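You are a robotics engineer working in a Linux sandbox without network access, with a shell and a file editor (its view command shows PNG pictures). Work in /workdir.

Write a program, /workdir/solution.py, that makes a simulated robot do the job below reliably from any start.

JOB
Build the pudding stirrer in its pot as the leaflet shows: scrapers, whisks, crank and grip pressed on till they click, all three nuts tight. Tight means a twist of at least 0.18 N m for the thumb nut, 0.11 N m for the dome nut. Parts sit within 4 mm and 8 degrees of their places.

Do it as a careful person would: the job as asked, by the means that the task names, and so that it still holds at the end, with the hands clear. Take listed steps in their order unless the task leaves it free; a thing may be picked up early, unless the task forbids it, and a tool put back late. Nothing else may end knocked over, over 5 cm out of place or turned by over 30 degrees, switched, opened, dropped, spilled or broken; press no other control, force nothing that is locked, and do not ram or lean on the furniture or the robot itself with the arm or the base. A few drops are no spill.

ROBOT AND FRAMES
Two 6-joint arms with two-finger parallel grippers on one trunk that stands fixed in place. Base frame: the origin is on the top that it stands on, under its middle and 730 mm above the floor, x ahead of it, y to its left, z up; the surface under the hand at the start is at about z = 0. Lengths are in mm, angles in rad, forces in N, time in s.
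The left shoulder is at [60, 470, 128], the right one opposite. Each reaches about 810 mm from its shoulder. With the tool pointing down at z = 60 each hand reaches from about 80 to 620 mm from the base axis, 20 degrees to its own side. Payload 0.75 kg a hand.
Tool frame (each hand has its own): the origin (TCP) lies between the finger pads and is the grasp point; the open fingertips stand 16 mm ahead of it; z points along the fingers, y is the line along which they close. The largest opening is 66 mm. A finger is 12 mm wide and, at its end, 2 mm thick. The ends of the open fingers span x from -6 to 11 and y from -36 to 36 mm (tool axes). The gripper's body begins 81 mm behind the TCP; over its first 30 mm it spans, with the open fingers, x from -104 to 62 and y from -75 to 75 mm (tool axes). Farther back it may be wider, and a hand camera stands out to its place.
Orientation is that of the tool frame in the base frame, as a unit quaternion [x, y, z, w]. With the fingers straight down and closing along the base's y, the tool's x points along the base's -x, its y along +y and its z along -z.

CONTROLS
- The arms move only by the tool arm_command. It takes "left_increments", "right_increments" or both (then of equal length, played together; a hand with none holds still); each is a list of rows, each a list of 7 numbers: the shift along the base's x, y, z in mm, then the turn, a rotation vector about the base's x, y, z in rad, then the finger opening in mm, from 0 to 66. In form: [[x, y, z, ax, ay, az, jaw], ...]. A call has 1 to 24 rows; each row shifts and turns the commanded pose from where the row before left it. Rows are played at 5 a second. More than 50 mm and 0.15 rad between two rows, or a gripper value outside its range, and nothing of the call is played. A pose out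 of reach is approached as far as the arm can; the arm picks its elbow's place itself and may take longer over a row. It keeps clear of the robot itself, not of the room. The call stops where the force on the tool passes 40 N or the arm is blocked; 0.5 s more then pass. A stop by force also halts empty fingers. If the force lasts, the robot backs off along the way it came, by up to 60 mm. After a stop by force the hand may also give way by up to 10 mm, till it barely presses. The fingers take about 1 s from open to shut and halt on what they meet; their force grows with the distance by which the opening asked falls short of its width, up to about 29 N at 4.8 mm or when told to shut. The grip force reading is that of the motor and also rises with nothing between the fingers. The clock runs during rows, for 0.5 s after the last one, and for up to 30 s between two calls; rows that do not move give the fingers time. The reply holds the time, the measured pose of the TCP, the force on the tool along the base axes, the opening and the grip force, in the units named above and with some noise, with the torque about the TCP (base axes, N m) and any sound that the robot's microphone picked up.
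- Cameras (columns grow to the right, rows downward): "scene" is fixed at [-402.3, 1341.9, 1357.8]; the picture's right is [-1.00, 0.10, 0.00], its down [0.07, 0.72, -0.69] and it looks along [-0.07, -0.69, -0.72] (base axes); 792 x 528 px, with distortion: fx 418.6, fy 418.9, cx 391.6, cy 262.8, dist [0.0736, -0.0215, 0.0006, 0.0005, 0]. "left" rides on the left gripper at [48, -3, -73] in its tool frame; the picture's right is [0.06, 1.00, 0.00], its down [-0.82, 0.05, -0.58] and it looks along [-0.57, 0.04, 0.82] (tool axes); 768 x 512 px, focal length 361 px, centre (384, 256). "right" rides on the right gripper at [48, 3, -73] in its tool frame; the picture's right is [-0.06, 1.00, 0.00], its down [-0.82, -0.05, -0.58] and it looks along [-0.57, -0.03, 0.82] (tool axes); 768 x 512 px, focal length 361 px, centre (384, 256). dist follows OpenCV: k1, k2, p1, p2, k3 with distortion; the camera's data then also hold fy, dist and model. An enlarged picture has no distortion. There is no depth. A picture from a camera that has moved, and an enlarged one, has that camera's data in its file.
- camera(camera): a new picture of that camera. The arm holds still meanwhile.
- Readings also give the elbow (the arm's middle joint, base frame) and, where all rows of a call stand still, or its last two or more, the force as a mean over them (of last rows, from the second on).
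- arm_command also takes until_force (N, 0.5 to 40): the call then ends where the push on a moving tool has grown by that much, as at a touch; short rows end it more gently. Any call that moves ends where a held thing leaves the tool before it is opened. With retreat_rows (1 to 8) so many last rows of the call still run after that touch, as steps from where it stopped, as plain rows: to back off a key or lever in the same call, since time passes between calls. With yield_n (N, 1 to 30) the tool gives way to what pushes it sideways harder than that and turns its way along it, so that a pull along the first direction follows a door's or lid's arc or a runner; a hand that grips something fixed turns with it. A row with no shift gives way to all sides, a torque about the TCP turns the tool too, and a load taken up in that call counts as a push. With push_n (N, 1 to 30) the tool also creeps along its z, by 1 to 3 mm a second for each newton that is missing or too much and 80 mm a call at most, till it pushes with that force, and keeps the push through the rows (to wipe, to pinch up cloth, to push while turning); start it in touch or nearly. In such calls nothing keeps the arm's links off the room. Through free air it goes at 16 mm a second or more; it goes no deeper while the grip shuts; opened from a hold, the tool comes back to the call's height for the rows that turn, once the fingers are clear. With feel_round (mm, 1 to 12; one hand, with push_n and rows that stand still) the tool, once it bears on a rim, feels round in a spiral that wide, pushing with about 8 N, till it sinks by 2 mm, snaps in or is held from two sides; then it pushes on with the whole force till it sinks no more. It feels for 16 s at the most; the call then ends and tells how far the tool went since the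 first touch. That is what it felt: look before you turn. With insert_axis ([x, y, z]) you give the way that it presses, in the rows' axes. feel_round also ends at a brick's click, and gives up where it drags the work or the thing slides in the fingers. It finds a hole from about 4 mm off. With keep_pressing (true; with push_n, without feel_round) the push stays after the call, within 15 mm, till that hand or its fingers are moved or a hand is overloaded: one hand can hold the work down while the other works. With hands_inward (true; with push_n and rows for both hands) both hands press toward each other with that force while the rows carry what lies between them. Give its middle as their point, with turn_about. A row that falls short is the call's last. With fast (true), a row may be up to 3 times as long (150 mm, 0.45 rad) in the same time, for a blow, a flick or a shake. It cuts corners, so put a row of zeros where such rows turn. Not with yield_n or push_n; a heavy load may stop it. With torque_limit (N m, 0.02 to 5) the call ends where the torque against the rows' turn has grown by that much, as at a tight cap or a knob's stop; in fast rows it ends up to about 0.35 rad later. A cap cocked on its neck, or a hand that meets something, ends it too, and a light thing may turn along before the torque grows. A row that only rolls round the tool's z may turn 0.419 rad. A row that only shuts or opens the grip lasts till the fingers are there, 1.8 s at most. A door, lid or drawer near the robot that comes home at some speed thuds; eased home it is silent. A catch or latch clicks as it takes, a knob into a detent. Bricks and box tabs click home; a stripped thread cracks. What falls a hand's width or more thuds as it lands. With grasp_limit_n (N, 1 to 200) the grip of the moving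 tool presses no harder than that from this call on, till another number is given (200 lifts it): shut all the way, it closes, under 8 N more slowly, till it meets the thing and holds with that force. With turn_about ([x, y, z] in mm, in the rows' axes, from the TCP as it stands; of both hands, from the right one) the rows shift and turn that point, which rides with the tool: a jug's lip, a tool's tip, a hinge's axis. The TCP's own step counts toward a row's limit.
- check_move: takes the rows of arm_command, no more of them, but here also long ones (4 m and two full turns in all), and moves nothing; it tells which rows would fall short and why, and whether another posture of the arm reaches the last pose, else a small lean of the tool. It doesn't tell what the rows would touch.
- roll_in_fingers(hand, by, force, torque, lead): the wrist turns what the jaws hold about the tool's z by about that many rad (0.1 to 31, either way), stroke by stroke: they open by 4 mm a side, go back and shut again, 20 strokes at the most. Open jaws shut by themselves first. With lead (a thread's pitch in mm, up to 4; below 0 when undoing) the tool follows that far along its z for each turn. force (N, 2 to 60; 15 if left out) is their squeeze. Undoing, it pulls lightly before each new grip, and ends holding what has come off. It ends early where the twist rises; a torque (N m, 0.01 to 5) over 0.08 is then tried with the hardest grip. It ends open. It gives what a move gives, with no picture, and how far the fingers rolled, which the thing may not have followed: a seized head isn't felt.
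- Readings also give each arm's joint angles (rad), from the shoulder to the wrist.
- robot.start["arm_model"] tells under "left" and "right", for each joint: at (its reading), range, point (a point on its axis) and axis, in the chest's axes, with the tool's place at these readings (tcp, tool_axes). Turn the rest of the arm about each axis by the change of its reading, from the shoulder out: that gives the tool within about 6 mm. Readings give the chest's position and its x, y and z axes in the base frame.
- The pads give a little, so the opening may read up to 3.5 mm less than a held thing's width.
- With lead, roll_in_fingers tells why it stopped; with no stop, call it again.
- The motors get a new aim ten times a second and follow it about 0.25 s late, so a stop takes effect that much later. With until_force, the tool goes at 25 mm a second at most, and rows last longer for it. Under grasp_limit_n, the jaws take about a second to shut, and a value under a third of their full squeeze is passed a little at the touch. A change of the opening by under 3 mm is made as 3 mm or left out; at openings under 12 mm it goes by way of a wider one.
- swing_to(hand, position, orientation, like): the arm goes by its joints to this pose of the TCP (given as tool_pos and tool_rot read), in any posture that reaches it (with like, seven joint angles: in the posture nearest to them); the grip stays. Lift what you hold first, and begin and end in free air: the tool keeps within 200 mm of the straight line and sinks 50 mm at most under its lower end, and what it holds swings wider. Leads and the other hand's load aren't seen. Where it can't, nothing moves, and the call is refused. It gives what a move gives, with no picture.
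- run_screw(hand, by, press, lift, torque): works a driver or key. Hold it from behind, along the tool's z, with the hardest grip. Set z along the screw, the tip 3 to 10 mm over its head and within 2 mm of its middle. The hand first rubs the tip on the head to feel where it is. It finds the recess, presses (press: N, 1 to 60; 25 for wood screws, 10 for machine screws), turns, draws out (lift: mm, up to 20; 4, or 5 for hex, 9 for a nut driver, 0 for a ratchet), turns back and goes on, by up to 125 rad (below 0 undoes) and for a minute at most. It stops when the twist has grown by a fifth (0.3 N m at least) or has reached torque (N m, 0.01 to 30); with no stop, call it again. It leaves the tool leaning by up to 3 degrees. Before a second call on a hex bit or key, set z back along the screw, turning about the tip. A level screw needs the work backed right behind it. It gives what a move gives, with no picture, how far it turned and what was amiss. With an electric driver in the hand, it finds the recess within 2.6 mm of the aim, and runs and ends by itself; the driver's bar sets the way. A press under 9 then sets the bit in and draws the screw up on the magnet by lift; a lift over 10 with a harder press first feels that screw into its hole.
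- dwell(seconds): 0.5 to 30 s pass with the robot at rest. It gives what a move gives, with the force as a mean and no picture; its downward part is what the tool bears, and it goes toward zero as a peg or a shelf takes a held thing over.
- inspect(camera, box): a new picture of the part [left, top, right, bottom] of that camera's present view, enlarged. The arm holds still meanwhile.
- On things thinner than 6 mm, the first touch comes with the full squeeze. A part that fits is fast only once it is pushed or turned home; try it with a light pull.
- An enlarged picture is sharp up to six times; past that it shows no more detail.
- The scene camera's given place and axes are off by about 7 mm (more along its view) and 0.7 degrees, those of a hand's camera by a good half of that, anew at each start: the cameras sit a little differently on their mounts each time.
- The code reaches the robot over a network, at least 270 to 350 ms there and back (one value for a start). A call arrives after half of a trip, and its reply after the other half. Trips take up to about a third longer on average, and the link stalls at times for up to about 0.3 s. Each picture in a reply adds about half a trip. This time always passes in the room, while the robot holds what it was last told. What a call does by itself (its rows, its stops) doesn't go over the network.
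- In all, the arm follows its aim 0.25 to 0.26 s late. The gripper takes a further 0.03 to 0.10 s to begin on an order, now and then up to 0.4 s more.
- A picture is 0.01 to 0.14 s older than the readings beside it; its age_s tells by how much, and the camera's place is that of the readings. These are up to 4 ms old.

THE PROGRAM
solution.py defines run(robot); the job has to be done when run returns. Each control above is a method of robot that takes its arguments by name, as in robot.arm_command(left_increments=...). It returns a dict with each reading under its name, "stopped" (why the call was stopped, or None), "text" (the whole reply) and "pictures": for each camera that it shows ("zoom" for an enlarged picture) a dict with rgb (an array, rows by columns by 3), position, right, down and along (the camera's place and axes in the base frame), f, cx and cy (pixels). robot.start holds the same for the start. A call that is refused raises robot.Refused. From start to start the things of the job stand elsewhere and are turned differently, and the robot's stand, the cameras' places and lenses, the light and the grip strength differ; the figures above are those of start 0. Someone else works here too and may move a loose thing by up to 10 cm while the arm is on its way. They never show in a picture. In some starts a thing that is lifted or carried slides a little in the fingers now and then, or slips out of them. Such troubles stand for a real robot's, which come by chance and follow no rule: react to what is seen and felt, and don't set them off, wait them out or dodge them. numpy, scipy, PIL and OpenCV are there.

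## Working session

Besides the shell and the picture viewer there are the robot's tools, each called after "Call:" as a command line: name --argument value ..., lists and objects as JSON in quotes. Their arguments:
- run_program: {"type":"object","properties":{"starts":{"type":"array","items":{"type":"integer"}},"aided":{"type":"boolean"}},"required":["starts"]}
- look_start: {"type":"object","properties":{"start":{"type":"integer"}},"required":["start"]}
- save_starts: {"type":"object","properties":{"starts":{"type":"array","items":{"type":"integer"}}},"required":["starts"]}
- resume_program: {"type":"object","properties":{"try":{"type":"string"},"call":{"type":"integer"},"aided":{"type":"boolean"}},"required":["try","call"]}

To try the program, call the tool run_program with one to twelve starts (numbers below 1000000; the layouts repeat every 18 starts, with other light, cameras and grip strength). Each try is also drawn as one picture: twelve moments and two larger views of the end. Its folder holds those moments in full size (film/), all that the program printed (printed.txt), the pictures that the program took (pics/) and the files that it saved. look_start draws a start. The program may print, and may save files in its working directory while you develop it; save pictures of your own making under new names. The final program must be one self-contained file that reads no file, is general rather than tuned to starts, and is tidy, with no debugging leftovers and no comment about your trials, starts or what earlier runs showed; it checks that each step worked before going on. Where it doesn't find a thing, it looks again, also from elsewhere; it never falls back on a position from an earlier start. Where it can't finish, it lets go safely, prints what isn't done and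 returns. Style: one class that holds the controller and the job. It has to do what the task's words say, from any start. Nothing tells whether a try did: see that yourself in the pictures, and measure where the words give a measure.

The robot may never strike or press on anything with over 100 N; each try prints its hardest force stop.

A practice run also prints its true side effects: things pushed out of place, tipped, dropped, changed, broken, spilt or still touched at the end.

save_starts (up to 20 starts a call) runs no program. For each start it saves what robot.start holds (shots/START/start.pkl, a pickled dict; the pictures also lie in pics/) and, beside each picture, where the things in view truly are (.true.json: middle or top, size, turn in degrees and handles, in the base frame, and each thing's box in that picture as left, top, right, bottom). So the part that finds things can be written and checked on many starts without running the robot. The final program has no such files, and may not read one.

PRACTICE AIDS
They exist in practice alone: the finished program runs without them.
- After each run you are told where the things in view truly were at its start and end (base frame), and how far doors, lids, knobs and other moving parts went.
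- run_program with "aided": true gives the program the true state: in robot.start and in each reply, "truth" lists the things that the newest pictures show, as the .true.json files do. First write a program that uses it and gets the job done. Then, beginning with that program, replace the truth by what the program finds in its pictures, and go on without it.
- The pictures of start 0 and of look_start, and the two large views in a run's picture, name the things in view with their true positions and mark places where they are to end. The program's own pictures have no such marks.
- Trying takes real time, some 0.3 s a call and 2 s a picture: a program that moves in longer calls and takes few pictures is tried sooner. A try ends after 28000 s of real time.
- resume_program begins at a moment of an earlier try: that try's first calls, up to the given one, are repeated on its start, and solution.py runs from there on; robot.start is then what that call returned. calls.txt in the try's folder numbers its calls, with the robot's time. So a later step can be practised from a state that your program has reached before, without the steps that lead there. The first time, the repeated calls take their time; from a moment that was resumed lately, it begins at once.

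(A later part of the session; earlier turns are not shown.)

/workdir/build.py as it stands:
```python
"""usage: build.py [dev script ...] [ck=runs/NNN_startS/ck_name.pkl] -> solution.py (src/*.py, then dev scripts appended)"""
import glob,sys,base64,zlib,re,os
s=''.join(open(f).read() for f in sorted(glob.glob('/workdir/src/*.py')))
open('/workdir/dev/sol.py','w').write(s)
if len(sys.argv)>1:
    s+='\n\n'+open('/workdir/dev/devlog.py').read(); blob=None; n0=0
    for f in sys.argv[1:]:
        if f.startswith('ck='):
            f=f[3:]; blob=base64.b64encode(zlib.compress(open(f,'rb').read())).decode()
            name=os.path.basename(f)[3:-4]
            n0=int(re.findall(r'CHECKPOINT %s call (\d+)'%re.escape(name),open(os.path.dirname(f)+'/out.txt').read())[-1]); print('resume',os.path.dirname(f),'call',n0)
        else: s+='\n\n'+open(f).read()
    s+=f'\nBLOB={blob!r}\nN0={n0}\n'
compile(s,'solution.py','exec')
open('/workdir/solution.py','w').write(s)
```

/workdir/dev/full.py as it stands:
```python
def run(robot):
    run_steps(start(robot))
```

```bash
cd /workdir && cat src/65_handling.py; cat dev/devlog.py
```

```text
    # ------------------------------------------------------------ choosing grasps

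    def effort(self, hand, *tools):
        """The worst strain over some tool poses; infinite if one is out of reach."""
        postures = [joints_for(self.arms[hand], tool) for tool in tools]
        return np.inf if any(joints is None for joints in postures) else max(map(strain, postures))

    def easiest(self, options, opening, others):
        """Of options (cost, hand, tool pose, ...), the cheapest once cramped room is counted in; or None."""
        best = None
        for cost, hand, tool, *rest in sorted(options, key=lambda option: option[0]):
            if cost >= (best[0] if best else np.inf):
                break
            room = self.room(hand, tool, others, opening, enough=10)
            cost += 0.15 * (10 - room) + 0.6 * max(2.5 - room, 0)
            if room > -2.5 and cost < (best[0] if best else np.inf):
                best = cost, hand, tool, *rest
        return best

    def easiest_of(self, tools, opening, others):
        """The hand and the tool pose that suit best for coming in along the fingers."""
        best = self.easiest([(self.effort(hand, tool, tool @ shift(z=-45)), hand, tool)
                             for hand, tool in product(HANDS, tools)], opening, others)
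        if best is None:
            raise Trouble(f"no hand gets to {np.round(tools[0][:3, 3])}")
        return best[1:]

    def best_seat(self, hand, part, hold, job):
        """The cost of fitting a part with this hold, and the seat on its base that costs least."""
        sizes = KINDS[part.kind]
        seats = job.seats if angle_between(hold[:3, 2], -Z) < 0.65 else []
        tools = [(job.base.place @ seat @ inverse(hold), seat) for seat in seats]
        best = self.easiest([(self.effort(hand, tool, shift(z=sizes.clear) @ tool), hand, tool, seat)
                             for tool, seat in tools], sizes.width + 8, self.obstacles(part))
        return (best[0], best[3]) if best else (np.inf, None)

    def grasps(self, part):
        """The hands and tool poses that can take a part from about above, each after its cost.

        Near an arm's foot, the fingers may also come down beside the part's middle and draw it in as they shut.
        """
        kind, sizes = part.kind, KINDS[part.kind]
        ways = [("top", None, 0.0), ("side", None, 0.0), ("bottom", None, 0.0)]
        ways += [("side", sizes.top, 3.5)] if sizes.side and sizes.top > sizes.side + 15 else []
        near_foot = min(norm((part.place - arm.base)[:2, 3]) for arm in self.arms.values()) < 215
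        for (way, height, extra), pitch, aside in product(ways, PITCHES, (0, 10, -10) if near_foot else (0,)):
            for grasp in holds(kind, way, pitch, height):
                tool, over_top = part.place @ grasp @ shift(y=aside), max(-grasp[2, 2], 0) * (way == "side")
                lean = angle_between(tool[:3, 2], -Z)
                for hand in HANDS if lean < 0.75 else ():
                    cost = self.effort(hand, tool, shift(z=25) @ tool, tool @ shift(z=-45))
                    if cost < np.inf:
                        yield cost + extra + lean + 4 * abs(pitch) + 8 * over_top + 0.3 * abs(aside), hand, tool

    def eased(self, hand, tool, span, opening, ground, others):
        """The cost of a grasp's cramped room, and the grasp drawn back till the fingertips are off the ground."""
        def sunk(each):
            return 3.5 - min(self.room(hand, each, ground, width, enough=3.5) for width in (span, opening))

        back = min(sunk(tool), 5)
        tool = tool @ shift(z=-back)
        room = min(self.room(hand, tool @ shift(z=-far), others, opening, enough=8) for far in (0, 20, 45))
        cost = 0.3 * (8 - room) + 3 * max(-room, 0) + max(back - 2.5, 0) + 2 * sunk(tool)
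        return cost if room > -4 else np.inf, tool

    def choose_grasp(self, part, job):
        """The hand, tool pose and opening to take a part with; best is a hold that also serves to fit it."""
        found = [(cost + self.random.uniform(0, self.mishaps), hand, tool) for cost, hand, tool in self.grasps(part)]
        rise = afloat(part.kind, part.place, self.supports)
        ground = [(body, shift(z=np.clip(rise, -1, 4) * (abs(rise) < 5)) @ place) for body, place in self.supports]
        others, best = self.obstacles(part), (np.inf, None, None, None)
        for (cost, hand, tool), slack in product(sorted(found, key=lambda item: item[0])[:200], (20, 10)):
            cost += 0.03 * (20 - slack)
            if cost >= best[0]:
                continue
            span = span_between(part.kind, inverse(tool) @ part.place)
            opening = min(span + slack, OPEN)
            extra, tool = self.eased(hand, tool, span, opening, ground, others)
            cost += extra + 3 * sum(norm((tool - failed)[:3, 3]) < 8 and norm(rotation_between(tool, failed)) < 0.15
                                    for failed in self.failed_grasps)
            if cost < best[0]:
                before = joints_for(self.arms[hand], tool @ shift(z=-45))
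                free = before is not None and self.way_out(hand, before, others, opening).safe
                cost += 0 if free and self.reaches(hand, tool) else np.inf
            if job and cost < best[0]:
                cost += min(self.best_seat(hand, part, inverse(tool) @ part.place, job)[0], 6)
            if cost < best[0] and not self.permits(hand, tool):
                cost += 12
            if cost < best[0]:
                best = cost, hand, tool, opening
        if best[1] is None:
            raise Trouble(f"no hand can take the {part.kind} where it lies")
        return best[1:]

    # ------------------------------------------------------------ taking, passing and putting down

    def holder(self, part):
        return next((hand for hand in HANDS if self.arms[hand].held is part), None)

    def close_in(self, hand, tool):
        """Come in along the open fingers, and shut them."""
        self.move(hand, tool @ shift(z=-12), step=15)
        self.settle(hand, tool, PAD, across=1.1, height=1.1)
        if norm((tool - self.tool(hand))[:3, 3]) > 8:
            raise Trouble(f"the {hand} hand stops short")
        self.set_jaw(hand, 0.0)

    def take_hold(self, hand, part):
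        """Check that the shut fingers have a part between them, and keep how it sits."""
        arm = self.arms[hand]
        hold = squeezed(part.kind, inverse(self.tool(hand)) @ part.place)
        least, most = max(span_between(part.kind, hold, 13) - 6, 4), span_between(part.kind, hold) + 4
        if not least < arm.width + PAD_GIVE < most:
            raise Trouble(f"the fingers have not got hold of the {part.kind}")
        arm.held, arm.hold = part, hold

    def let_go(self, hand, extra=10.0, back=45.0):
        """Open the fingers a little and draw them off."""
        arm, tool = self.arms[hand], self.tool(hand)
        if arm.held:
            arm.held.place, arm.held = tool @ arm.hold, None
        self.set_jaw(hand, arm.width + extra)
        backs = [far for far in (back, back / 2, back / 4) if self.reaches(hand, tool @ shift(z=-far))]
        self.move(hand, tool @ shift(z=-max(backs, default=0)), step=10)

    def pick(self, part, job=None):
        """Take up a part; tells with which hand."""
        self.locate(part)
        hand, tool, opening = self.choose_grasp(part, job)
        self.park(OTHER[hand])
        self.arms[hand].jaw = opening
        self.arrive(hand, part, tool @ shift(z=-45))
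        self.failed_grasps.append(tool)
        self.close_in(hand, tool)
        self.take_hold(hand, part)
        self.failed_grasps.pop()
        self.play(hand, self.way_out(hand, self.arms[hand].joints, self.supports + self.obstacles()).path, rest=2)
        self.measure_held(hand)
        return hand

    def plan_hand_over(self, giver, job):
        """The giver's pose, and the other hand's hold and opening, for taking a part from its top; or None."""
        taker, arm = OTHER[giver], self.arms[giver]
        part, others, grasps, found = arm.held, self.obstacles(), [], []
        opening = KINDS[part.kind].width + 18
        giving = [(fingers(round(arm.width)), inverse(arm.hold)), (HOUSING, inverse(arm.hold))]
        for pitch in PITCHES:
            options = holds(part.kind, "top", pitch)
            cost = 4 * abs(pitch) + min(self.best_seat(taker, part, inverse(options[0]), job)[0], 6)
            rooms = [min(self.room(taker, grasp, giving, opening - less, enough=9) for less in (0, 18)) for grasp in options]
            grasps += [(cost + 0.4 * (9 - room), grasp) for room, grasp in zip(rooms, options) if room > 0]
        grasps = sorted(grasps, key=lambda item: item[0])[:16]
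        for (x, z), yaw, lean, roll in product(((360, 190), (350, 240), (290, 300)), (0, 0.5, -0.5, 1, -1),
                                               (0.3, 0.6, 0.9, 1.2, 1.5), range(12)):
            tool = tool_pose((x, 0, z), yaw - arm.side * np.pi / 2, lean) @ turn(roll * np.pi / 6 * Z)
            top = (tool @ arm.hold)[:3, 2]
            cost = self.effort(giver, tool, tool @ shift(z=-60)) if top[2] > -0.1 and top[1] * arm.side < 0 else np.inf
            for extra, grasp in grasps if cost < 3 else ():
                goal = tool @ arm.hold @ grasp
                found.append((cost + extra - 0.3 * top[2] + z / 300 + self.effort(taker, goal, goal @ shift(z=-60)),
                              tool, grasp))
        for cost, tool, grasp in sorted(found, key=lambda item: item[0])[:400]:
            giving = joints_for(arm, tool)
            taking = [joints_for(self.arms[taker], tool @ arm.hold @ grasp @ shift(z=-back)) for back in (0, 55)]
            if (cost < np.inf and self.is_free(giver, giving, others, 30) and self.is_free(taker, taking[0], others, 25)
                    and self.is_free(taker, taking[1], others + self.arm_bulk(giver, giving), 14)):
                return tool, grasp, opening
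        return None

    def hand_over(self, giver, job):
        """Pass a part to the other hand, which takes it from its top, if that can be done; tells which hand has it."""
        taker, arm = OTHER[giver], self.arms[giver]
        part = arm.held
        self.park(taker)
        plan = self.plan_hand_over(giver, job)
        if plan is None:
            return giver
        tool, grasp, self.arms[taker].jaw = plan
        self.travel(giver, tool, rest=3)
        self.measure_held(giver)
        self.travel(taker, part.place @ grasp @ shift(z=-55), rest=2, alone=False)
        self.measure_held(giver, taker)
        self.close_in(taker, part.place @ grasp)
        self.take_hold(taker, part)
        self.let_go(giver, 24, 60)
        self.measure_held(taker, giver)
        self.park(giver)
        return taker

    def gap(self, hand, seat):
        """How far the held part is over a seat, by the hand's readings."""
        return (self.tool(hand) @ self.arms[hand].hold - seat)[2, 3]

    def lower(self, hand, seat, beyond=2.0):
        """Lower the held part toward a seat until it bears; tells how near to the seat it has come."""
        gap = self.gap(hand, seat)
        for _ in range(5):
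            self.move(hand, shift(z=-beyond) @ seat @ inverse(self.arms[hand].hold), step=4, until_force=8)
            before, gap = gap, min(gap, self.gap(hand, seat))
            if gap > before - 1.5 or (gap < 3 - beyond and not self.reply["stopped"]):
                break
        return gap

    def set_down(self, hand, taker, keep_off=()):
        """Put the held part on a free level spot, where some hand can easily take it again."""
        arm = self.arms[hand]
        body, others, found = BULKS[arm.held.kind], [*self.obstacles(), *self.stands, *keep_off], []
        resting = tool_pose((0, 0, 0), 0) @ arm.hold
        axis = resting[:3, 2]
        resting = swing(axis, axis * ((0, 0, 1) if abs(axis[2]) > 0.7 else (1, 1, 0))) @ resting
        resting = shift(*-apply(resting, body.middle)[:2], -apply(resting, body.corners)[:, 2].min()) @ resting
        for x, y in product(range(130, 471, 20), range(-400, 401, 25)):
            heights = floor(self.supports, circle(body.radius + 10, 0, (x, y)))
            reach = self.effort(taker, *[tool_pose((x, y, z), -self.arms[taker].side * 1.2) for z in (20, 110)])
            for k in range(8) if np.ptp(heights) < 1 else ():
                spot = shift(x, y, heights[0]) @ turn(k * np.pi / 4 * Z) @ resting
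                tool = spot @ inverse(arm.hold)
                found.append((min(reach, 9) + self.effort(hand, tool, shift(z=45) @ tool)
                              + norm((tool - self.tool(hand))[:2, 3]) / 400, spot, tool))
        for free, (cost, spot, tool) in product((40, 28, 18), sorted(found, key=lambda item: item[0])):
            if (cost < np.inf and clearance(body, spot, others, free) >= free
                    and self.room(hand, tool, self.obstacles() + self.stands, arm.width + free) >= free / 2):
                self.travel(hand, shift(z=45) @ tool)
                self.move(hand, shift(z=10) @ tool, step=12)
                self.lower(hand, spot, 6.0)
                return self.let_go(hand, 16)
        raise Trouble(f"there is no free spot for the {arm.held.kind}")

    def fetch(self, part, job):
        """Get a part into a hand that can fit it, by way of the other hand or the table; tells the hand and seat."""
        for _ in range(4):
            hand = self.holder(part) or self.pick(part, job)
            if angle_between(self.arms[hand].hold[:3, 2], -Z) > 0.75:
                hand = self.hand_over(hand, job)
            seat = self.best_seat(hand, part, self.arms[hand].hold, job)[1]
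            if seat is not None:
                return hand, seat
            self.set_down(hand, min(HANDS, key=lambda each: min(
                norm((job.base.place @ seat - self.arms[each].base)[:2, 3]) for seat in job.seats)))
        raise Trouble(f"the {part.kind} cannot be got into a hold that serves")

    def draw_back(self, keep):
        """After trouble, bring both hands up and away; unless they are to keep it, they put down what they hold."""
        for hand in sorted(HANDS, key=lambda each: bool(self.arms[each].held)):
            arm = self.arms[hand]
            for _ in range(3):
                try:
                    if arm.jaw < 1 and not arm.held:
                        self.let_go(hand)
                    if arm.held and not keep:
                        self.set_down(hand, hand)
                    self.park(hand)
                    break
                except (Trouble, self.robot.Refused) as trouble:
                    self.note(trouble)
import pickle, time, sys, traceback, base64, zlib
import ctypes, os
    for _n in ('scipy_openblas_set_num_threads64_','scipy_openblas_set_num_threads','openblas_set_num_threads'):
        try: getattr(ctypes.CDLL(_l),_n)(1)
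        except (AttributeError,OSError): pass
cv2.setNumThreads(1)
np.set_printoptions(precision=2,suppress=True,linewidth=200)
class Log:
    def __init__(s,robot):
        s._r=robot; s.start=robot.start; s.Refused=robot.Refused; s._f=open('log.pkl','wb'); s.tag=''; s.n=0; s.npic=0; s.T={}; s.truth=None; s._put('start',{},robot.start)
    def _put(s,n,kw,r):
        q={k:v for k,v in r.items() if k!='pictures'}
        q['pictures']={c:{a:b for a,b in p.items() if a!='rgb'} for c,p in r.get('pictures',{}).items()}
        if r.get('truth'): s.truth=r['truth']
        if n!='start': s.npic+=len(q['pictures'])
        pickle.dump((n,kw,q,s.tag),s._f); s._f.flush()
    def __getattr__(s,n):
        def call(**kw):
            r=getattr(s._r,n)(**kw); s.n+=1; s._put(n,kw,r); return r
        return call
def brief(x):
    if isinstance(x,Part): return x.kind
    if isinstance(x,np.ndarray) and x.shape==(4,4): return 'T'+str(np.round(x[:3,3],1)).replace('  ',' ')
    if isinstance(x,(float,np.floating)): return '%.2f'%x
    if isinstance(x,(str,int,bool,np.bool_)) or x is None: return str(x)
    if isinstance(x,np.ndarray) and x.size<7: return str(x)
    if isinstance(x,tuple) and len(x)<5: return '('+','.join(map(brief,x))+')'
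    return '.'
def traced(name,extra=None):
    def f(s,*a,**k):
        t=time.process_time(); r=getattr(StirrerBuilder,name)(s,*a,**k)
        s.note('  '+name,*map(brief,a),'->',brief(r),extra(s,a,r) if extra else '','%.0fs'%(time.process_time()-t) if time.process_time()-t>8 else '')
        return r
    return f
def heard(s): return [l[:75] for l in s.reply['text'].splitlines() if l.startswith(('the','heard','stopped'))]
def relpos(s,a,r): return f"{(s.tool(a[0])@s.arms[a[0]].hold-a[1])[:3,3]} {heard(s)}"
def lean(T): return '%.0f'%np.degrees(angle_between(T[:3,2],-Z))
_fit=fit_shape; DEV=None; _loose=fit_loose; _cand=candidates
def quiet(f):
    def g(*a,**k):
        if not DEV: return f(*a,**k)
        v=DEV.verbose; DEV.verbose=False
        try: return f(*a,**k)
        finally: DEV.verbose=v
    return g
fit_loose=quiet(_loose);
_closely=quiet(fit_closely)
def fit_closely(kind,place,views,*a):
    p,sc=_closely(kind,place,views,*a); b=BODIES[kind]
    if DEV and DEV.verbose: DEV.note('    close',kind,[v.index for v in views],'%.2f'%sc,'at',p[:3,3],'d',apply(p,b.middle)-apply(place,b.middle),'col %.2f'%colour_score(kind,p,views),'tilt %.1f yaw %.1f'%(np.degrees(angle_between(p[:3,2],Z)),np.degrees(heading(p[:3,0]))))
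    return p,sc
pass; candidates=quiet(_cand)
def fit_shape(body,place,views,others=(),reach=3.0,play=LOOSE,axes=None):
    p,sc=_fit(body,place,views,others,reach,play,axes)
    if DEV and DEV.verbose:
        k=[n for n,b in BODIES.items() if b is body] or ['group']; A=np.eye(3) if axes is None else axes[:3,:3]
        DEV.note('    fit',k[0],[v.index for v in views],'%.2f'%sc,'at',p[:3,3],'d',(apply(p,body.middle)-apply(place,body.middle))@A,'r',np.round(np.degrees(rotation_between(place,p)@A),1),'tilt %.1f yaw %.1f'%(np.degrees(angle_between(p[:3,2],Z)),np.degrees(heading(p[:3,0]))))
    return p,sc
class Dev(StirrerBuilder):
    verbose=True
    def __init__(s,robot):
        global DEV
        s._v=open('views.pkl','wb'); s._out=open('out.txt','w'); DEV=s; s.n0=0
        log=Log(robot)
        if globals().get('BLOB'): log.start=dict(log.start,pictures={h:dict(position=[0,0,0],right=[1,0,0],down=[0,1,0],along=[0,0,1]) for h in HANDS})
        super().__init__(log)
    def photograph(s,hand,box=None):
        v=super().photograph(hand,box); v.index=s.robot.npic-1; v.call=s.robot.n; v.tag=s.robot.tag
        pickle.dump({**{k:x for k,x in vars(v).items() if k not in('rgb','fingers')},'grips':[(round(a.width),f[1]) for a,f in zip(s.arms.values(),v.fingers)],'truth':s.robot.truth},s._v); s._v.flush()
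        return v
    def note(s,*text):
        if isinstance(text[0],Exception): text=('TROUBLE',*text,[f.name for f in traceback.extract_tb(text[0].__traceback__) if f.name!='f'][1:])
        print(f"[{s.robot.n+s.n0} {s.reply['clock']:.0f}s]",*text,file=s._out,flush=True)
    choose_grasp=traced('choose_grasp',lambda s,a,r:'lean '+lean(r[1]))
    take_hold=traced('take_hold',lambda s,a,r:f'w {s.arms[a[0]].width} span {span_between(a[1].kind,s.arms[a[0]].hold):.1f}')
    clip_on=traced('clip_on',lambda s,a,r:f'{s.clicked} {relpos(s,(a[0],a[2]),r)}'); settle=traced('settle'); lower=traced('lower',relpos); feel_home=traced('feel_home',relpos)
    plan_hand_over=traced('plan_hand_over'); set_down=traced('set_down'); fetch=traced('fetch',lambda s,a,r:'lean '+lean(s.arms[r[0]].hold))
    sits_right=traced('sits_right',lambda s,a,r:str((inverse(a[1])@a[0].place)[:3,3])); press_home=traced('press_home'); plan_pot=traced('plan_pot')
    search=traced('search'); permits=traced('permits'); pull_tight=traced('pull_tight'); draw_back=traced('draw_back')
    def roll(s,hand,angle,*a,**k):
        r=super().roll(hand,angle,*a,**k)
        if angle>0 and not k.get('fast'): s.note('  roll',hand,'%.2f'%angle,r,'tw %.2f j6 %.2f'%(s.twist(hand),s.arms[hand].joints[5]),s.tool(hand)[:3,3],heard(s))
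        return r
    def push(s,hand):
        p=s.tool(hand)[:3,3]; o=s.order; F=[]
        def order(h,rows,**k): r=o(h,rows,**k); F.append((s.arms[h].force.round().tolist(),(s.tool(h)[:3,3]-p).round(1).tolist())); return r
        s.order=order
        try: super().push(hand)
        finally: del s.order; s.note('  push',hand,s.clicked,F)
    def wind(s,hand,wound):
        a=s.arms[hand].axis; T=s.tool(hand); super().wind(hand,wound); s.note('  wind',hand,wound,'drift',(s.tool(hand)-T)[:3,3],(s.tool(hand)-T)[:2,2]*1000,'axis change',(s.arms[hand].axis-a)*1000)
    def true(s,name):
        return [t for t in s.robot.truth or [] if NAMES.get(t['name'])==name]
    def dump_cal(s):
        for h,a in s.arms.items():
            s.note(h,'bias',a.bias*[1,1,1,1000,1000,1000],'given',a.given_mount[:3,3],'off',np.degrees(a.offset),'mount',a.mount[:3,3],np.degrees(rotation_between(a.given_mount,a.mount)),'base',a.base[:3,3],np.degrees(rotation_between(np.eye(4),a.base)))
NAMES={'stirring pot':'pot','stirrer paddle':'paddle','half lid':'lid','wooden bridge':'bridge','shaft bush':'bush','pot scraper':'scraper','whisk cage':'whisk','thumb nut':'thumb nut','stirrer crank':'crank','dome nut':'dome nut','wooden grip':'grip'}
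def true_guesses(t):
    k=NAMES[t['name']]; b=BODIES[k]
    return [pose(t['centre'])@turn(np.radians(t['yaw'])*Z)@turn(np.radians(t['tilt']*sg)*X)@pose(-b.middle) for sg in ((1,-1) if 3<t['tilt']<177 else (1,))]
def true_fixtures(b):
    y0,plane=b.y0,b.plane
    b.grounds=[(shape(block(2000,3000,-50,0),spacing=100),pose()),(shape(block(260,310,0,10),spacing=3),shift(363,y0+295)),(shape(block(280,310,0,10),spacing=3),shift(363,y0-305))]
    b.fixtures=[(shape(block(440,330,0,30),spacing=5),plane),(WALL_BEHIND_LEAFLET,shift(627))]+[(shape(lathe((100,0),(100,25)),lathe((65,0),(65,150)),spacing=5),shift(*a.base[:2,3])) for a in b.arms.values()]+[(shape(lathe((52,0),(52,110)),lathe((25,0),(25,330),at=(-35,0)),spacing=5),shift(20,5))]
def state(b):
    ix=lambda p:None if p is None else b.parts.index(p)
    return {'arms':{h:dict(vars(a),held=ix(a.held)) for h,a in b.arms.items()},'parts':[dict(vars(p),base=ix(p.base)) for p in b.parts],
        'extra':{k:v for k,v in vars(b).items() if k not in('arms','parts','robot','_v','_out','reply','fixtures','grounds','stands','n0')},
        'boards':[(next(k for k,x in BODIES.items() if x is o),p) for o,p in b.grounds[1:]],'leaflet':b.fixtures[0][1],'stands':[p for _,p in b.stands]}
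def checkpoint(b,name):
    pickle.dump(state(b),open(f'ck_{name}.pkl','wb')); b.note('CHECKPOINT',name,'call',b.robot.n+b.n0)
def restore(b,st):
    b.parts=[Part(p['kind'],p['place']) for p in st['parts']]; ob=lambda i:None if i is None else b.parts[i]
    for q,p in zip(b.parts,st['parts']): vars(q).update(p,base=ob(p['base']),done=p.get('done',p['base'] is not None))
    for h,a in st['arms'].items(): vars(b.arms[h]).update(a,held=ob(a['held']))
    vars(b).update(st['extra'])
    if 'leaflet' not in st: return true_fixtures(b)
    b.grounds=[(TABLE,pose())]+[(BODIES[k],p) for k,p in st['boards']]; b.stands=[(BULKS['bridge'],p) for p in st['stands']]
    b.fixtures=[(LEAFLET,st['leaflet']),(WALL_BEHIND_LEAFLET,shift(st['leaflet'][0,3])),(TRUNK,pose())]+[(ARM_FOOT,shift(*a.shoulder[:2,3])) for a in b.arms.values()]
def start(robot,cls=None):
    b=Dev(robot)
    if BLOB: restore(b,pickle.loads(zlib.decompress(base64.b64decode(BLOB)))); b.n0=N0; return b
    plane=b.calibrate(); b.dump_cal(); b.robot.tag='full'; b.verbose=False; t=time.time(); b.survey(plane); b.verbose=True; b.robot.tag=''; b.step=0
    T=[t for t in robot.start.get('truth') or [] if t['name'] in NAMES]
    b.note('SURVEY %.0fs'%(time.time()-t),os.environ.get('OPENBLAS_NUM_THREADS'),[(p.kind,*apply(p.place,BODIES[p.kind].middle).round().astype(int).tolist(),int(np.degrees(angle_between(p.place[:3,2],Z))),int(min([norm((apply(p.place,BODIES[p.kind].middle)-t['centre'])[:2]) for t in T if NAMES[t['name']]==p.kind]+[999]))) for p in b.parts]); return b
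def truth_report(b):
    b.robot.camera(camera='scene')
    b.note('TRUTH',[(NAMES[t['name']],*[int(c) for c in t['centre']],int(t['yaw']),t['tilt']) for t in b.robot.truth or [] if t['name'] in NAMES and t['centre'][2]>35 or 'pot' in t['name']])
def run_steps(b,until=99):
    try:
        for k,(name,step) in enumerate(b.steps()):
            if k<b.step or k>until: continue
            checkpoint(b,f's{k}'); t=time.time(); b.note('=== STEP',k,name); step(); b.step=k+1; b.note('done %.0fs real, cpu %.0f'%(time.time()-t,time.process_time()))
    except Exception: b.note(traceback.format_exc())
    b.draw_back(keep=False)
    truth_report(b)
```

```bash
cd /workdir && python3 build.py dev/full.py
```

```text
(no output)
```

Call:
run_program --starts '[1006,1007,1008,1009,1010,1011,1012,1013]' --aided true

```text
start 1006: the program ran to its end; ended at 3063 s after 1365 calls; force stops 0; side effects: none; picture: runs/050_start1006/film.png
truly, at the start (base frame, mm): stirring pot middle [377.0, 115.0, 52.0], turned -92.0 degrees; stirrer paddle middle [435.0, 390.0, 71.0], turned -45.0 degrees; half lid middle [410.0, -176.0, 22.0], turned 3.0 degrees; half lid middle [507.0, -325.0, 23.0], turned -65.0 degrees; wooden bridge middle [350.0, -95.0, 24.0], turned 3.0 degrees; pot scraper middle [266.0, 579.0, 7.0], turned 21.0 degrees; whisk cage middle [278.0, 452.0, 27.0], turned -108.0 degrees; thumb nut middle [330.0, 330.0, 17.0], turned -90.0 degrees; pot scraper middle [222.0, 572.0, 7.0], turned 56.0 degrees; whisk cage middle [356.0, 559.0, 18.0], turned 77.0 degrees; thumb nut middle [178.0, 325.0, 7.0], turned 134.0 degrees; stirrer crank middle [286.0, -196.0, 27.0], turned -87.0 degrees; dome nut middle [371.0, -345.0, 15.0], turned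 7.0 degrees; wooden grip middle [190.0, -361.0, 12.0], turned -167.0 degrees; bridge board middle [356.0, -195.0, 9.0], turned -87.0 degrees; paddle board middle [365.0, 410.0, 5.0], turned -90.0 degrees
truly, at the end (base frame, mm): stirring pot middle [192.0, 30.0, 52.0], turned -91.0 degrees; stirrer paddle middle [194.0, 29.0, 66.0], turned -93.0 degrees; half lid middle [139.0, 31.0, 86.0], turned 89.0 degrees; half lid middle [245.0, 30.0, 86.0], turned -90.0 degrees; wooden bridge middle [192.0, 29.0, 86.0], turned 89.0 degrees; shaft bush middle [193.0, 29.0, 92.0], turned -82.0 degrees; thumb nut middle [193.0, 134.0, 99.0], turned -153.0 degrees; pot scraper middle [197.0, 88.0, 38.0], turned -93.0 degrees; whisk cage middle [240.0, 26.0, 41.0], turned -101.0 degrees; thumb nut middle [191.0, -74.0, 99.0], turned -80.0 degrees; stirrer crank middle [192.0, 1.0, 119.0], turned -93.0 degrees; dome nut middle [194.0, 29.0, 127.0], turned -24.0 degrees; wooden grip middle [191.0, -30.0, 132.0], turned -57.0 degrees; paddle board middle [365.0, 410.0, 5.0], turned -90.0 degrees; bridge board middle [356.0, -195.0, 9.0], turned -87.0 degrees
truly, parts that move: window handle turns from 0 (shut) to 90 (open) degrees: 0 at the start, 0 to 0 on the way, 0 at the end

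start 1007: the program ran to its end; ended at 2974 s after 1330 calls; force stops 0; side effects: none; picture: runs/050_start1007/film.png
truly, at the start (base frame, mm): stirring pot middle [406.0, 123.0, 52.0], turned -86.0 degrees; stirrer paddle middle [435.0, 390.0, 71.0], turned -45.0 degrees; half lid middle [420.0, -174.0, 22.0], turned 0.0 degrees; half lid middle [475.0, -305.0, 22.0], turned 12.0 degrees; wooden bridge middle [365.0, -90.0, 24.0], turned 0.0 degrees; shaft bush middle [322.0, -379.0, 11.0], turned -59.0 degrees; pot scraper middle [182.0, 252.0, 7.0], turned 97.0 degrees; whisk cage middle [330.0, 410.0, 41.0], turned -90.0 degrees; thumb nut middle [330.0, 330.0, 17.0], turned -90.0 degrees; pot scraper middle [246.0, 287.0, 17.0], turned -118.0 degrees; whisk cage middle [292.0, 571.0, 17.0], turned 156.0 degrees; thumb nut middle [220.0, 531.0, 17.0], turned -30.0 degrees; stirrer crank middle [295.0, -188.0, 27.0], turned -90.0 degrees; dome nut middle [345.0, -327.0, 20.0], turned 168.0 degrees; wooden grip middle [170.0, -109.0, 12.0], turned -104.0 degrees; paddle board middle [365.0, 410.0, 5.0], turned -90.0 degrees
truly, at the end (base frame, mm): stirring pot middle [164.0, 41.0, 52.0], turned -84.0 degrees; stirrer paddle middle [162.0, 40.0, 66.0], turned -81.0 degrees; half lid middle [217.0, 48.0, 86.0], turned -83.0 degrees; half lid middle [111.0, 37.0, 86.0], turned 96.0 degrees; wooden bridge middle [163.0, 41.0, 86.0], turned 96.0 degrees; shaft bush middle [162.0, 41.0, 92.0], turned 10.0 degrees; whisk cage middle [207.0, 47.0, 41.0], turned -77.0 degrees; thumb nut middle [153.0, 145.0, 99.0], turned -162.0 degrees; pot scraper middle [171.0, -19.0, 38.0], turned -82.0 degrees; whisk cage middle [116.0, 34.0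, 41.0], turned 73.0 degrees; thumb nut middle [175.0, -62.0, 99.0], turned -52.0 degrees; stirrer crank middle [166.0, 13.0, 119.0], turned -81.0 degrees; dome nut middle [162.0, 40.0, 127.0], turned -142.0 degrees; wooden grip middle [171.0, -18.0, 132.0], turned 46.0 degrees; paddle board middle [365.0, 410.0, 5.0], turned -90.0 degrees; bridge board middle [365.0, -190.0, 9.0], turned -90.0 degrees

start 1008: the program ran to its end; ended at 3046 s after 1348 calls; force stops 0; side effects: none; picture: runs/050_start1008/film.png
truly, at the start (base frame, mm): stirring pot middle [404.0, 119.0, 52.0], turned -88.0 degrees; stirrer paddle middle [435.0, 390.0, 71.0], turned -45.0 degrees; half lid middle [424.0, -177.0, 22.0], turned 0.0 degrees; half lid middle [494.0, -340.0, 21.0], turned 131.0 degrees; wooden bridge middle [370.0, -92.0, 24.0], turned 0.0 degrees; shaft bush middle [314.0, -388.0, 11.0], turned -147.0 degrees; pot scraper middle [240.0, 444.0, 17.0], turned -31.0 degrees; whisk cage middle [330.0, 410.0, 41.0], turned -90.0 degrees; thumb nut middle [330.0, 330.0, 17.0], turned -90.0 degrees; pot scraper middle [227.0, 253.0, 7.0], turned -103.0 degrees; whisk cage middle [295.0, 540.0, 27.0], turned -5.0 degrees; thumb nut middle [248.0, 306.0, 17.0], turned -25.0 degrees; stirrer crank middle [299.0, -190.0, 27.0], turned -90.0 degrees; dome nut middle [181.0, -313.0, 10.0], turned 26.0 degrees; wooden grip middle [379.0, -319.0, 22.0], turned 104.0 degrees; paddle board middle [365.0, 410.0, 5.0], turned -90.0 degrees
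truly, at the end (base frame, mm): stirring pot middle [181.0, 29.0, 52.0], turned -92.0 degrees; stirrer paddle middle [183.0, 28.0, 66.0], turned -91.0 degrees; half lid middle [233.0, 27.0, 86.0], turned -93.0 degrees; half lid middle [128.0, 32.0, 86.0], turned 88.0 degrees; wooden bridge middle [181.0, 28.0, 86.0], turned 88.0 degrees; shaft bush middle [182.0, 28.0, 92.0], turned 2.0 degrees; pot scraper middle [182.0, -32.0, 38.0], turned -90.0 degrees; thumb nut middle [177.0, -75.0, 99.0], turned 41.0 degrees; stirrer crank middle [182.0, 0.0, 119.0], turned -91.0 degrees; dome nut middle [183.0, 28.0, 127.0], turned 52.0 degrees; wooden grip middle [182.0, -31.0, 132.0], turned -90.0 degrees; paddle board middle [365.0, 410.0, 5.0], turned -90.0 degrees; bridge board middle [369.0, -192.0, 9.0], turned -90.0 degrees

start 1009: the program ran to its end; ended at 6351 s after 2608 calls; force stops 0; side effects: st top on the floor; picture: runs/050_start1009/film.png
truly, at the start (base frame, mm): stirring pot middle [365.0, 115.0, 52.0], turned -90.0 degrees; stirrer paddle middle [435.0, 390.0, 71.0], turned -45.0 degrees; half lid middle [414.0, -162.0, 22.0], turned 1.0 degrees; half lid middle [449.0, -313.0, 22.0], turned -82.0 degrees; wooden bridge middle [357.0, -78.0, 24.0], turned 1.0 degrees; shaft bush middle [279.0, -368.0, 11.0], turned -145.0 degrees; pot scraper middle [252.0, 476.0, 17.0], turned -36.0 degrees; whisk cage middle [330.0, 410.0, 41.0], turned -90.0 degrees; thumb nut middle [291.0, 342.0, 17.0], turned 35.0 degrees; pot scraper middle [283.0, 299.0, 17.0], turned 156.0 degrees; whisk cage middle [324.0, 563.0, 17.0], turned 31.0 degrees; thumb nut middle [160.0, 261.0, 7.0], turned -101.0 degrees; stirrer crank middle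 [289.0, -178.0, 27.0], turned -89.0 degrees; dome nut middle [169.0, -296.0, 10.0], turned 179.0 degrees; wooden grip middle [631.0, -236.0, 12.0], turned -21.0 degrees; bridge board middle [359.0, -178.0, 9.0], turned -89.0 degrees
truly, at the end (base frame, mm): stirring pot middle [168.0, 47.0, 52.0], turned -96.0 degrees; half lid middle [116.0, 54.0, 86.0], turned 84.0 degrees; half lid middle [219.0, 43.0, 86.0], turned -96.0 degrees; wooden bridge middle [167.0, 48.0, 86.0], turned 84.0 degrees; shaft bush middle [167.0, 47.0, 92.0], turned 117.0 degrees; thumb nut middle [179.0, 151.0, 99.0], turned -41.0 degrees; thumb nut middle [157.0, -56.0, 99.0], turned 100.0 degrees; stirrer crank middle [164.0, 19.0, 119.0], turned -97.0 degrees; wooden grip middle [631.0, -236.0, 12.0], turned -21.0 degrees; paddle board middle [365.0, 410.0, 5.0], turned -90.0 degrees; bridge board middle [359.0, -178.0, 9.0], turned -89.0 degrees

start 1010: the program ran to its end; ended at 2871 s after 1343 calls; force stops 0; side effects: none; picture: runs/050_start1010/film.png
truly, at the start (base frame, mm): stirring pot middle [365.0, -85.0, 52.0], turned -90.0 degrees; stirrer paddle middle [435.0, 190.0, 71.0], turned -45.0 degrees; half lid middle [420.0, -374.0, 22.0], turned 0.0 degrees; half lid middle [489.0, -479.0, 22.0], turned -174.0 degrees; wooden bridge middle [365.0, -290.0, 24.0], turned 0.0 degrees; shaft bush middle [360.0, -556.0, 11.0], turned -142.0 degrees; pot scraper middle [357.0, 384.0, 7.0], turned 65.0 degrees; whisk cage middle [330.0, 210.0, 41.0], turned -90.0 degrees; thumb nut middle [330.0, 130.0, 17.0], turned -90.0 degrees; pot scraper middle [226.0, 55.0, 12.0], turned 161.0 degrees; whisk cage middle [151.0, 116.0, 17.0],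 turned -34.0 degrees; thumb nut middle [191.0, 315.0, 7.0], turned -173.0 degrees; stirrer crank middle [295.0, -388.0, 27.0], turned -90.0 degrees; dome nut middle [440.0, -560.0, 10.0], turned 76.0 degrees; wooden grip middle [243.0, -498.0, 23.0], turned 119.0 degrees; bridge board middle [365.0, -390.0, 9.0], turned -90.0 degrees
truly, at the end (base frame, mm): stirring pot middle [239.0, -24.0, 52.0], turned -96.0 degrees; stirrer paddle middle [240.0, -26.0, 66.0], turned -97.0 degrees; half lid middle [186.0, -20.0, 86.0], turned 84.0 degrees; half lid middle [292.0, -30.0, 86.0], turned -96.0 degrees; wooden bridge middle [238.0, -25.0, 86.0], turned 84.0 degrees; shaft bush middle [239.0, -26.0, 92.0], turned -45.0 degrees; whisk cage middle [194.0, -20.0, 41.0], turned -46.0 degrees; thumb nut middle [250.0, 79.0, 99.0], turned -171.0 degrees; pot scraper middle [232.0, -85.0, 38.0], turned -97.0 degrees; whisk cage middle [285.0, -32.0, 41.0], turned -22.0 degrees; thumb nut middle [228.0, -128.0, 99.0], turned -53.0 degrees; stirrer crank middle [236.0, -54.0, 119.0], turned -97.0 degrees; dome nut middle [240.0, -26.0, 127.0], turned -172.0 degrees; wooden grip middle [232.0, -85.0, 132.0], turned -9.0 degrees; bridge board middle [365.0, -390.0, 9.0], turned -90.0 degrees; paddle board middle [365.0, 210.0, 5.0], turned -90.0 degrees

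start 1011: the program ran to its end; ended at 2760 s after 1270 calls; force stops 0; side effects: none; picture: runs/050_start1011/film.png
truly, at the start (base frame, mm): stirring pot middle [365.0, -35.0, 52.0], turned -90.0 degrees; stirrer paddle middle [435.0, 240.0, 71.0], turned -45.0 degrees; half lid middle [420.0, -324.0, 22.0], turned 0.0 degrees; half lid middle [420.0, -422.0, 22.0], turned 0.0 degrees; wooden bridge middle [365.0, -240.0, 24.0], turned 0.0 degrees; shaft bush middle [335.0, -528.0, 11.0], turned -107.0 degrees; pot scraper middle [493.0, 58.0, 7.0], turned 112.0 degrees; whisk cage middle [330.0, 260.0, 41.0], turned -90.0 degrees; thumb nut middle [330.0, 180.0, 17.0], turned -90.0 degrees; pot scraper middle [342.0, 400.0, 14.0], turned 167.0 degrees; whisk cage middle [175.0, 172.0, 17.0], turned -147.0 degrees; thumb nut middle [313.0, 438.0, 7.0], turned -9.0 degrees; stirrer crank middle [295.0, -338.0, 27.0], turned -90.0 degrees; dome nut middle [253.0, -287.0, 20.0], turned 145.0 degrees; wooden grip middle [419.0, -491.0, 18.0], turned -46.0 degrees; paddle board middle [365.0, 260.0, 5.0], turned -90.0 degrees
truly, at the end (base frame, mm): stirring pot middle [201.0, -16.0, 52.0], turned -88.0 degrees; stirrer paddle middle [202.0, -16.0, 66.0], turned -88.0 degrees; half lid middle [254.0, -15.0, 86.0], turned -88.0 degrees; half lid middle [148.0, -18.0, 86.0], turned 92.0 degrees; wooden bridge middle [201.0, -17.0, 86.0], turned 92.0 degrees; shaft bush middle [202.0, -16.0, 92.0], turned 5.0 degrees; pot scraper middle [200.0, 44.0, 38.0], turned -89.0 degrees; whisk cage middle [156.0, -17.0, 41.0], turned -50.0 degrees; thumb nut middle [197.0, 88.0, 99.0], turned -133.0 degrees; whisk cage middle [248.0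, -15.0, 41.0], turned 39.0 degrees; thumb nut middle [205.0, -120.0, 99.0], turned 4.0 degrees; stirrer crank middle [203.0, -44.0, 119.0], turned -89.0 degrees; dome nut middle [202.0, -16.0, 127.0], turned 151.0 degrees; wooden grip middle [204.0, -75.0, 132.0], turned -73.0 degrees; bridge board middle [365.0, -340.0, 9.0], turned -90.0 degrees; paddle board middle [365.0, 260.0, 5.0], turned -90.0 degrees

start 1012: the program ran to its end; ended at 2839 s after 1339 calls; force stops 0; side effects: none; picture: runs/050_start1012/film.png
truly, at the start (base frame, mm): stirring pot middle [365.0, 15.0, 52.0], turned -90.0 degrees; stirrer paddle middle [435.0, 290.0, 71.0], turned -45.0 degrees; half lid middle [418.0, -277.0, 22.0], turned 1.0 degrees; half lid middle [409.0, -420.0, 22.0], turned -36.0 degrees; wooden bridge middle [363.0, -194.0, 24.0], turned 1.0 degrees; shaft bush middle [283.0, -473.0, 11.0], turned 106.0 degrees; pot scraper middle [257.0, 437.0, 17.0], turned -4.0 degrees; whisk cage middle [290.0, 349.0, 27.0], turned 33.0 degrees; thumb nut middle [330.0, 230.0, 17.0], turned -90.0 degrees; pot scraper middle [210.0, 171.0, 14.0], turned 178.0 degrees; whisk cage middle [314.0, 475.0, 17.0], turned 62.0 degrees; thumb nut middle [151.0, 200.0, 7.0], turned -124.0 degrees; stirrer crank middle [294.0, -292.0, 27.0], turned -89.0 degrees; dome nut middle [173.0, -413.0, 10.0], turned -164.0 degrees; wooden grip middle [115.0, -254.0, 12.0], turned -160.0 degrees; bridge board middle [364.0, -294.0, 9.0], turned -89.0 degrees
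truly, at the end (base frame, mm): stirring pot middle [170.0, -27.0, 52.0], turned -85.0 degrees; stirrer paddle middle [171.0, -26.0, 66.0], turned -85.0 degrees; half lid middle [223.0, -22.0, 86.0], turned -86.0 degrees; half lid middle [117.0, -32.0, 86.0], turned 95.0 degrees; wooden bridge middle [170.0, -28.0, 86.0], turned 95.0 degrees; shaft bush middle [170.0, -27.0, 92.0], turned 90.0 degrees; pot scraper middle [176.0, -86.0, 38.0], turned 96.0 degrees; whisk cage middle [216.0, -22.0, 41.0], turned 64.0 degrees; thumb nut middle [161.0, 77.0, 99.0], turned -136.0 degrees; thumb nut middle [178.0, -130.0, 99.0], turned -96.0 degrees; stirrer crank middle [173.0, -54.0, 119.0], turned -85.0 degrees; dome nut middle [171.0, -26.0, 127.0], turned 24.0 degrees; wooden grip middle [176.0, -85.0, 132.0], turned -2.0 degrees; paddle board middle [365.0, 310.0, 5.0], turned -90.0 degrees; bridge board middle [364.0, -294.0, 9.0], turned -89.0 degrees

start 1013: the program ran to its end; ended at 3048 s after 1400 calls; force stops 0; side effects: none; picture: runs/050_start1013/film.png
truly, at the start (base frame, mm): stirring pot middle [371.0, -86.0, 52.0], turned -90.0 degrees; stirrer paddle middle [435.0, 190.0, 71.0], turned -45.0 degrees; half lid middle [420.0, -374.0, 22.0], turned 0.0 degrees; half lid middle [477.0, -554.0, 19.0], turned -14.0 degrees; wooden bridge middle [365.0, -290.0, 24.0], turned 0.0 degrees; shaft bush middle [355.0, -471.0, 21.0], turned 11.0 degrees; pot scraper middle [245.0, 211.0, 17.0], turned 42.0 degrees; whisk cage middle [330.0, 210.0, 41.0], turned -90.0 degrees; thumb nut middle [330.0, 130.0, 17.0], turned -90.0 degrees; pot scraper middle [227.0, 92.0, 17.0], turned -44.0 degrees; whisk cage middle [264.0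, 372.0, 16.0], turned 169.0 degrees; thumb nut middle [486.0, -67.0, 7.0], turned -3.0 degrees; stirrer crank middle [295.0, -388.0, 27.0], turned -90.0 degrees; dome nut middle [329.0, -559.0, 10.0], turned -76.0 degrees; wooden grip middle [294.0, -568.0, 12.0], turned -86.0 degrees; bridge board middle [365.0, -390.0, 9.0], turned -90.0 degrees
truly, at the end (base frame, mm): stirring pot middle [199.0, -6.0, 52.0], turned -87.0 degrees; stirrer paddle middle [199.0, -7.0, 66.0], turned -88.0 degrees; half lid middle [251.0, -3.0, 86.0], turned -87.0 degrees; half lid middle [146.0, -9.0, 86.0], turned 92.0 degrees; wooden bridge middle [198.0, -7.0, 86.0], turned 93.0 degrees; shaft bush middle [199.0, -7.0, 92.0], turned 124.0 degrees; whisk cage middle [153.0, -8.0, 41.0], turned -35.0 degrees; thumb nut middle [194.0, 97.0, 99.0], turned -144.0 degrees; whisk cage middle [245.0, -5.0, 41.0], turned 36.0 degrees; thumb nut middle [204.0, -110.0, 99.0], turned -79.0 degrees; stirrer crank middle [200.0, -35.0, 119.0], turned -88.0 degrees; dome nut middle [199.0, -7.0, 127.0], turned -6.0 degrees; wooden grip middle [202.0, -66.0, 132.0], turned 105.0 degrees; bridge board middle [365.0, -390.0, 9.0], turned -90.0 degrees; paddle board middle [365.0, 211.0, 5.0], turned -90.0 degrees
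```

```bash
cd /workdir && cat dev/sumrun.sh && grep -n "TROUBLE" runs/050_start*/out.txt | cut -c1-220
```

```text
#!/bin/bash
for r in "$@"; do echo "## $r"; grep -E "TROUBLE|=== STEP|^\[.*done|search|Trouble|Error" $r/out.txt | awk '/=== STEP/{printf "%s%s:%s ", "", $5,$6; s=$1; next} /done .*real/{sub(/\[/,"",$1); sub(/\[/,"",s); printf "(%d) ", $1-s; next} {printf "\n   %s\n", substr($0,1,230)}'; echo; done
runs/050_start1009/out.txt:213:[534 1217s] TROUBLE the right hand cannot reach [178.  58. 158.] ['install', 'put_on', 'centre_shaft', 'hover', 'settle', 'posture']
runs/050_start1009/out.txt:495:[1219 2853s] TROUBLE the dome nut does not sit right ['install', 'put_on', 'check_seat']
runs/050_start1009/out.txt:553:[1472 3471s] TROUBLE the dome nut is nowhere to be seen ['install', 'put_on', 'fetch', 'pick', 'arrive', 'locate', 'search']
runs/050_start1009/out.txt:571:[1506 3548s] TROUBLE the fingers have not got hold of the dome nut ['install', 'put_on', 'fetch', 'pick', 'take_hold']
runs/050_start1009/out.txt:620:[1758 4185s] TROUBLE the dome nut is nowhere to be seen ['install', 'put_on', 'fetch', 'pick', 'locate', 'search']
runs/050_start1009/out.txt:712:[2244 5407s] TROUBLE the dome nut is nowhere to be seen ['install', 'put_on', 'fetch', 'pick', 'arrive', 'locate', 'search']
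runs/050_start1009/out.txt:726:[2273 5484s] TROUBLE the fingers have not got hold of the dome nut ['install', 'put_on', 'fetch', 'pick', 'take_hold']
runs/050_start1009/out.txt:798:[2570 6265s] TROUBLE the dome nut has been moved ['install', 'put_on', 'fetch', 'pick', 'arrive']
runs/050_start1009/out.txt:819:[2604 6343s] TROUBLE the fingers have not got hold of the dome nut ['install', 'put_on', 'fetch', 'pick', 'take_hold']
runs/050_start1013/out.txt:255:[530 1166s] TROUBLE the bush has been moved ['install', 'put_on', 'fetch', 'pick', 'arrive']
runs/050_start1013/out.txt:457:[955 2122s] TROUBLE the lid has slipped out of the fingers ['install', 'put_on', 'lay_on_rim', 'hover', 'arrive', 'travel', 'play', 'order']
```

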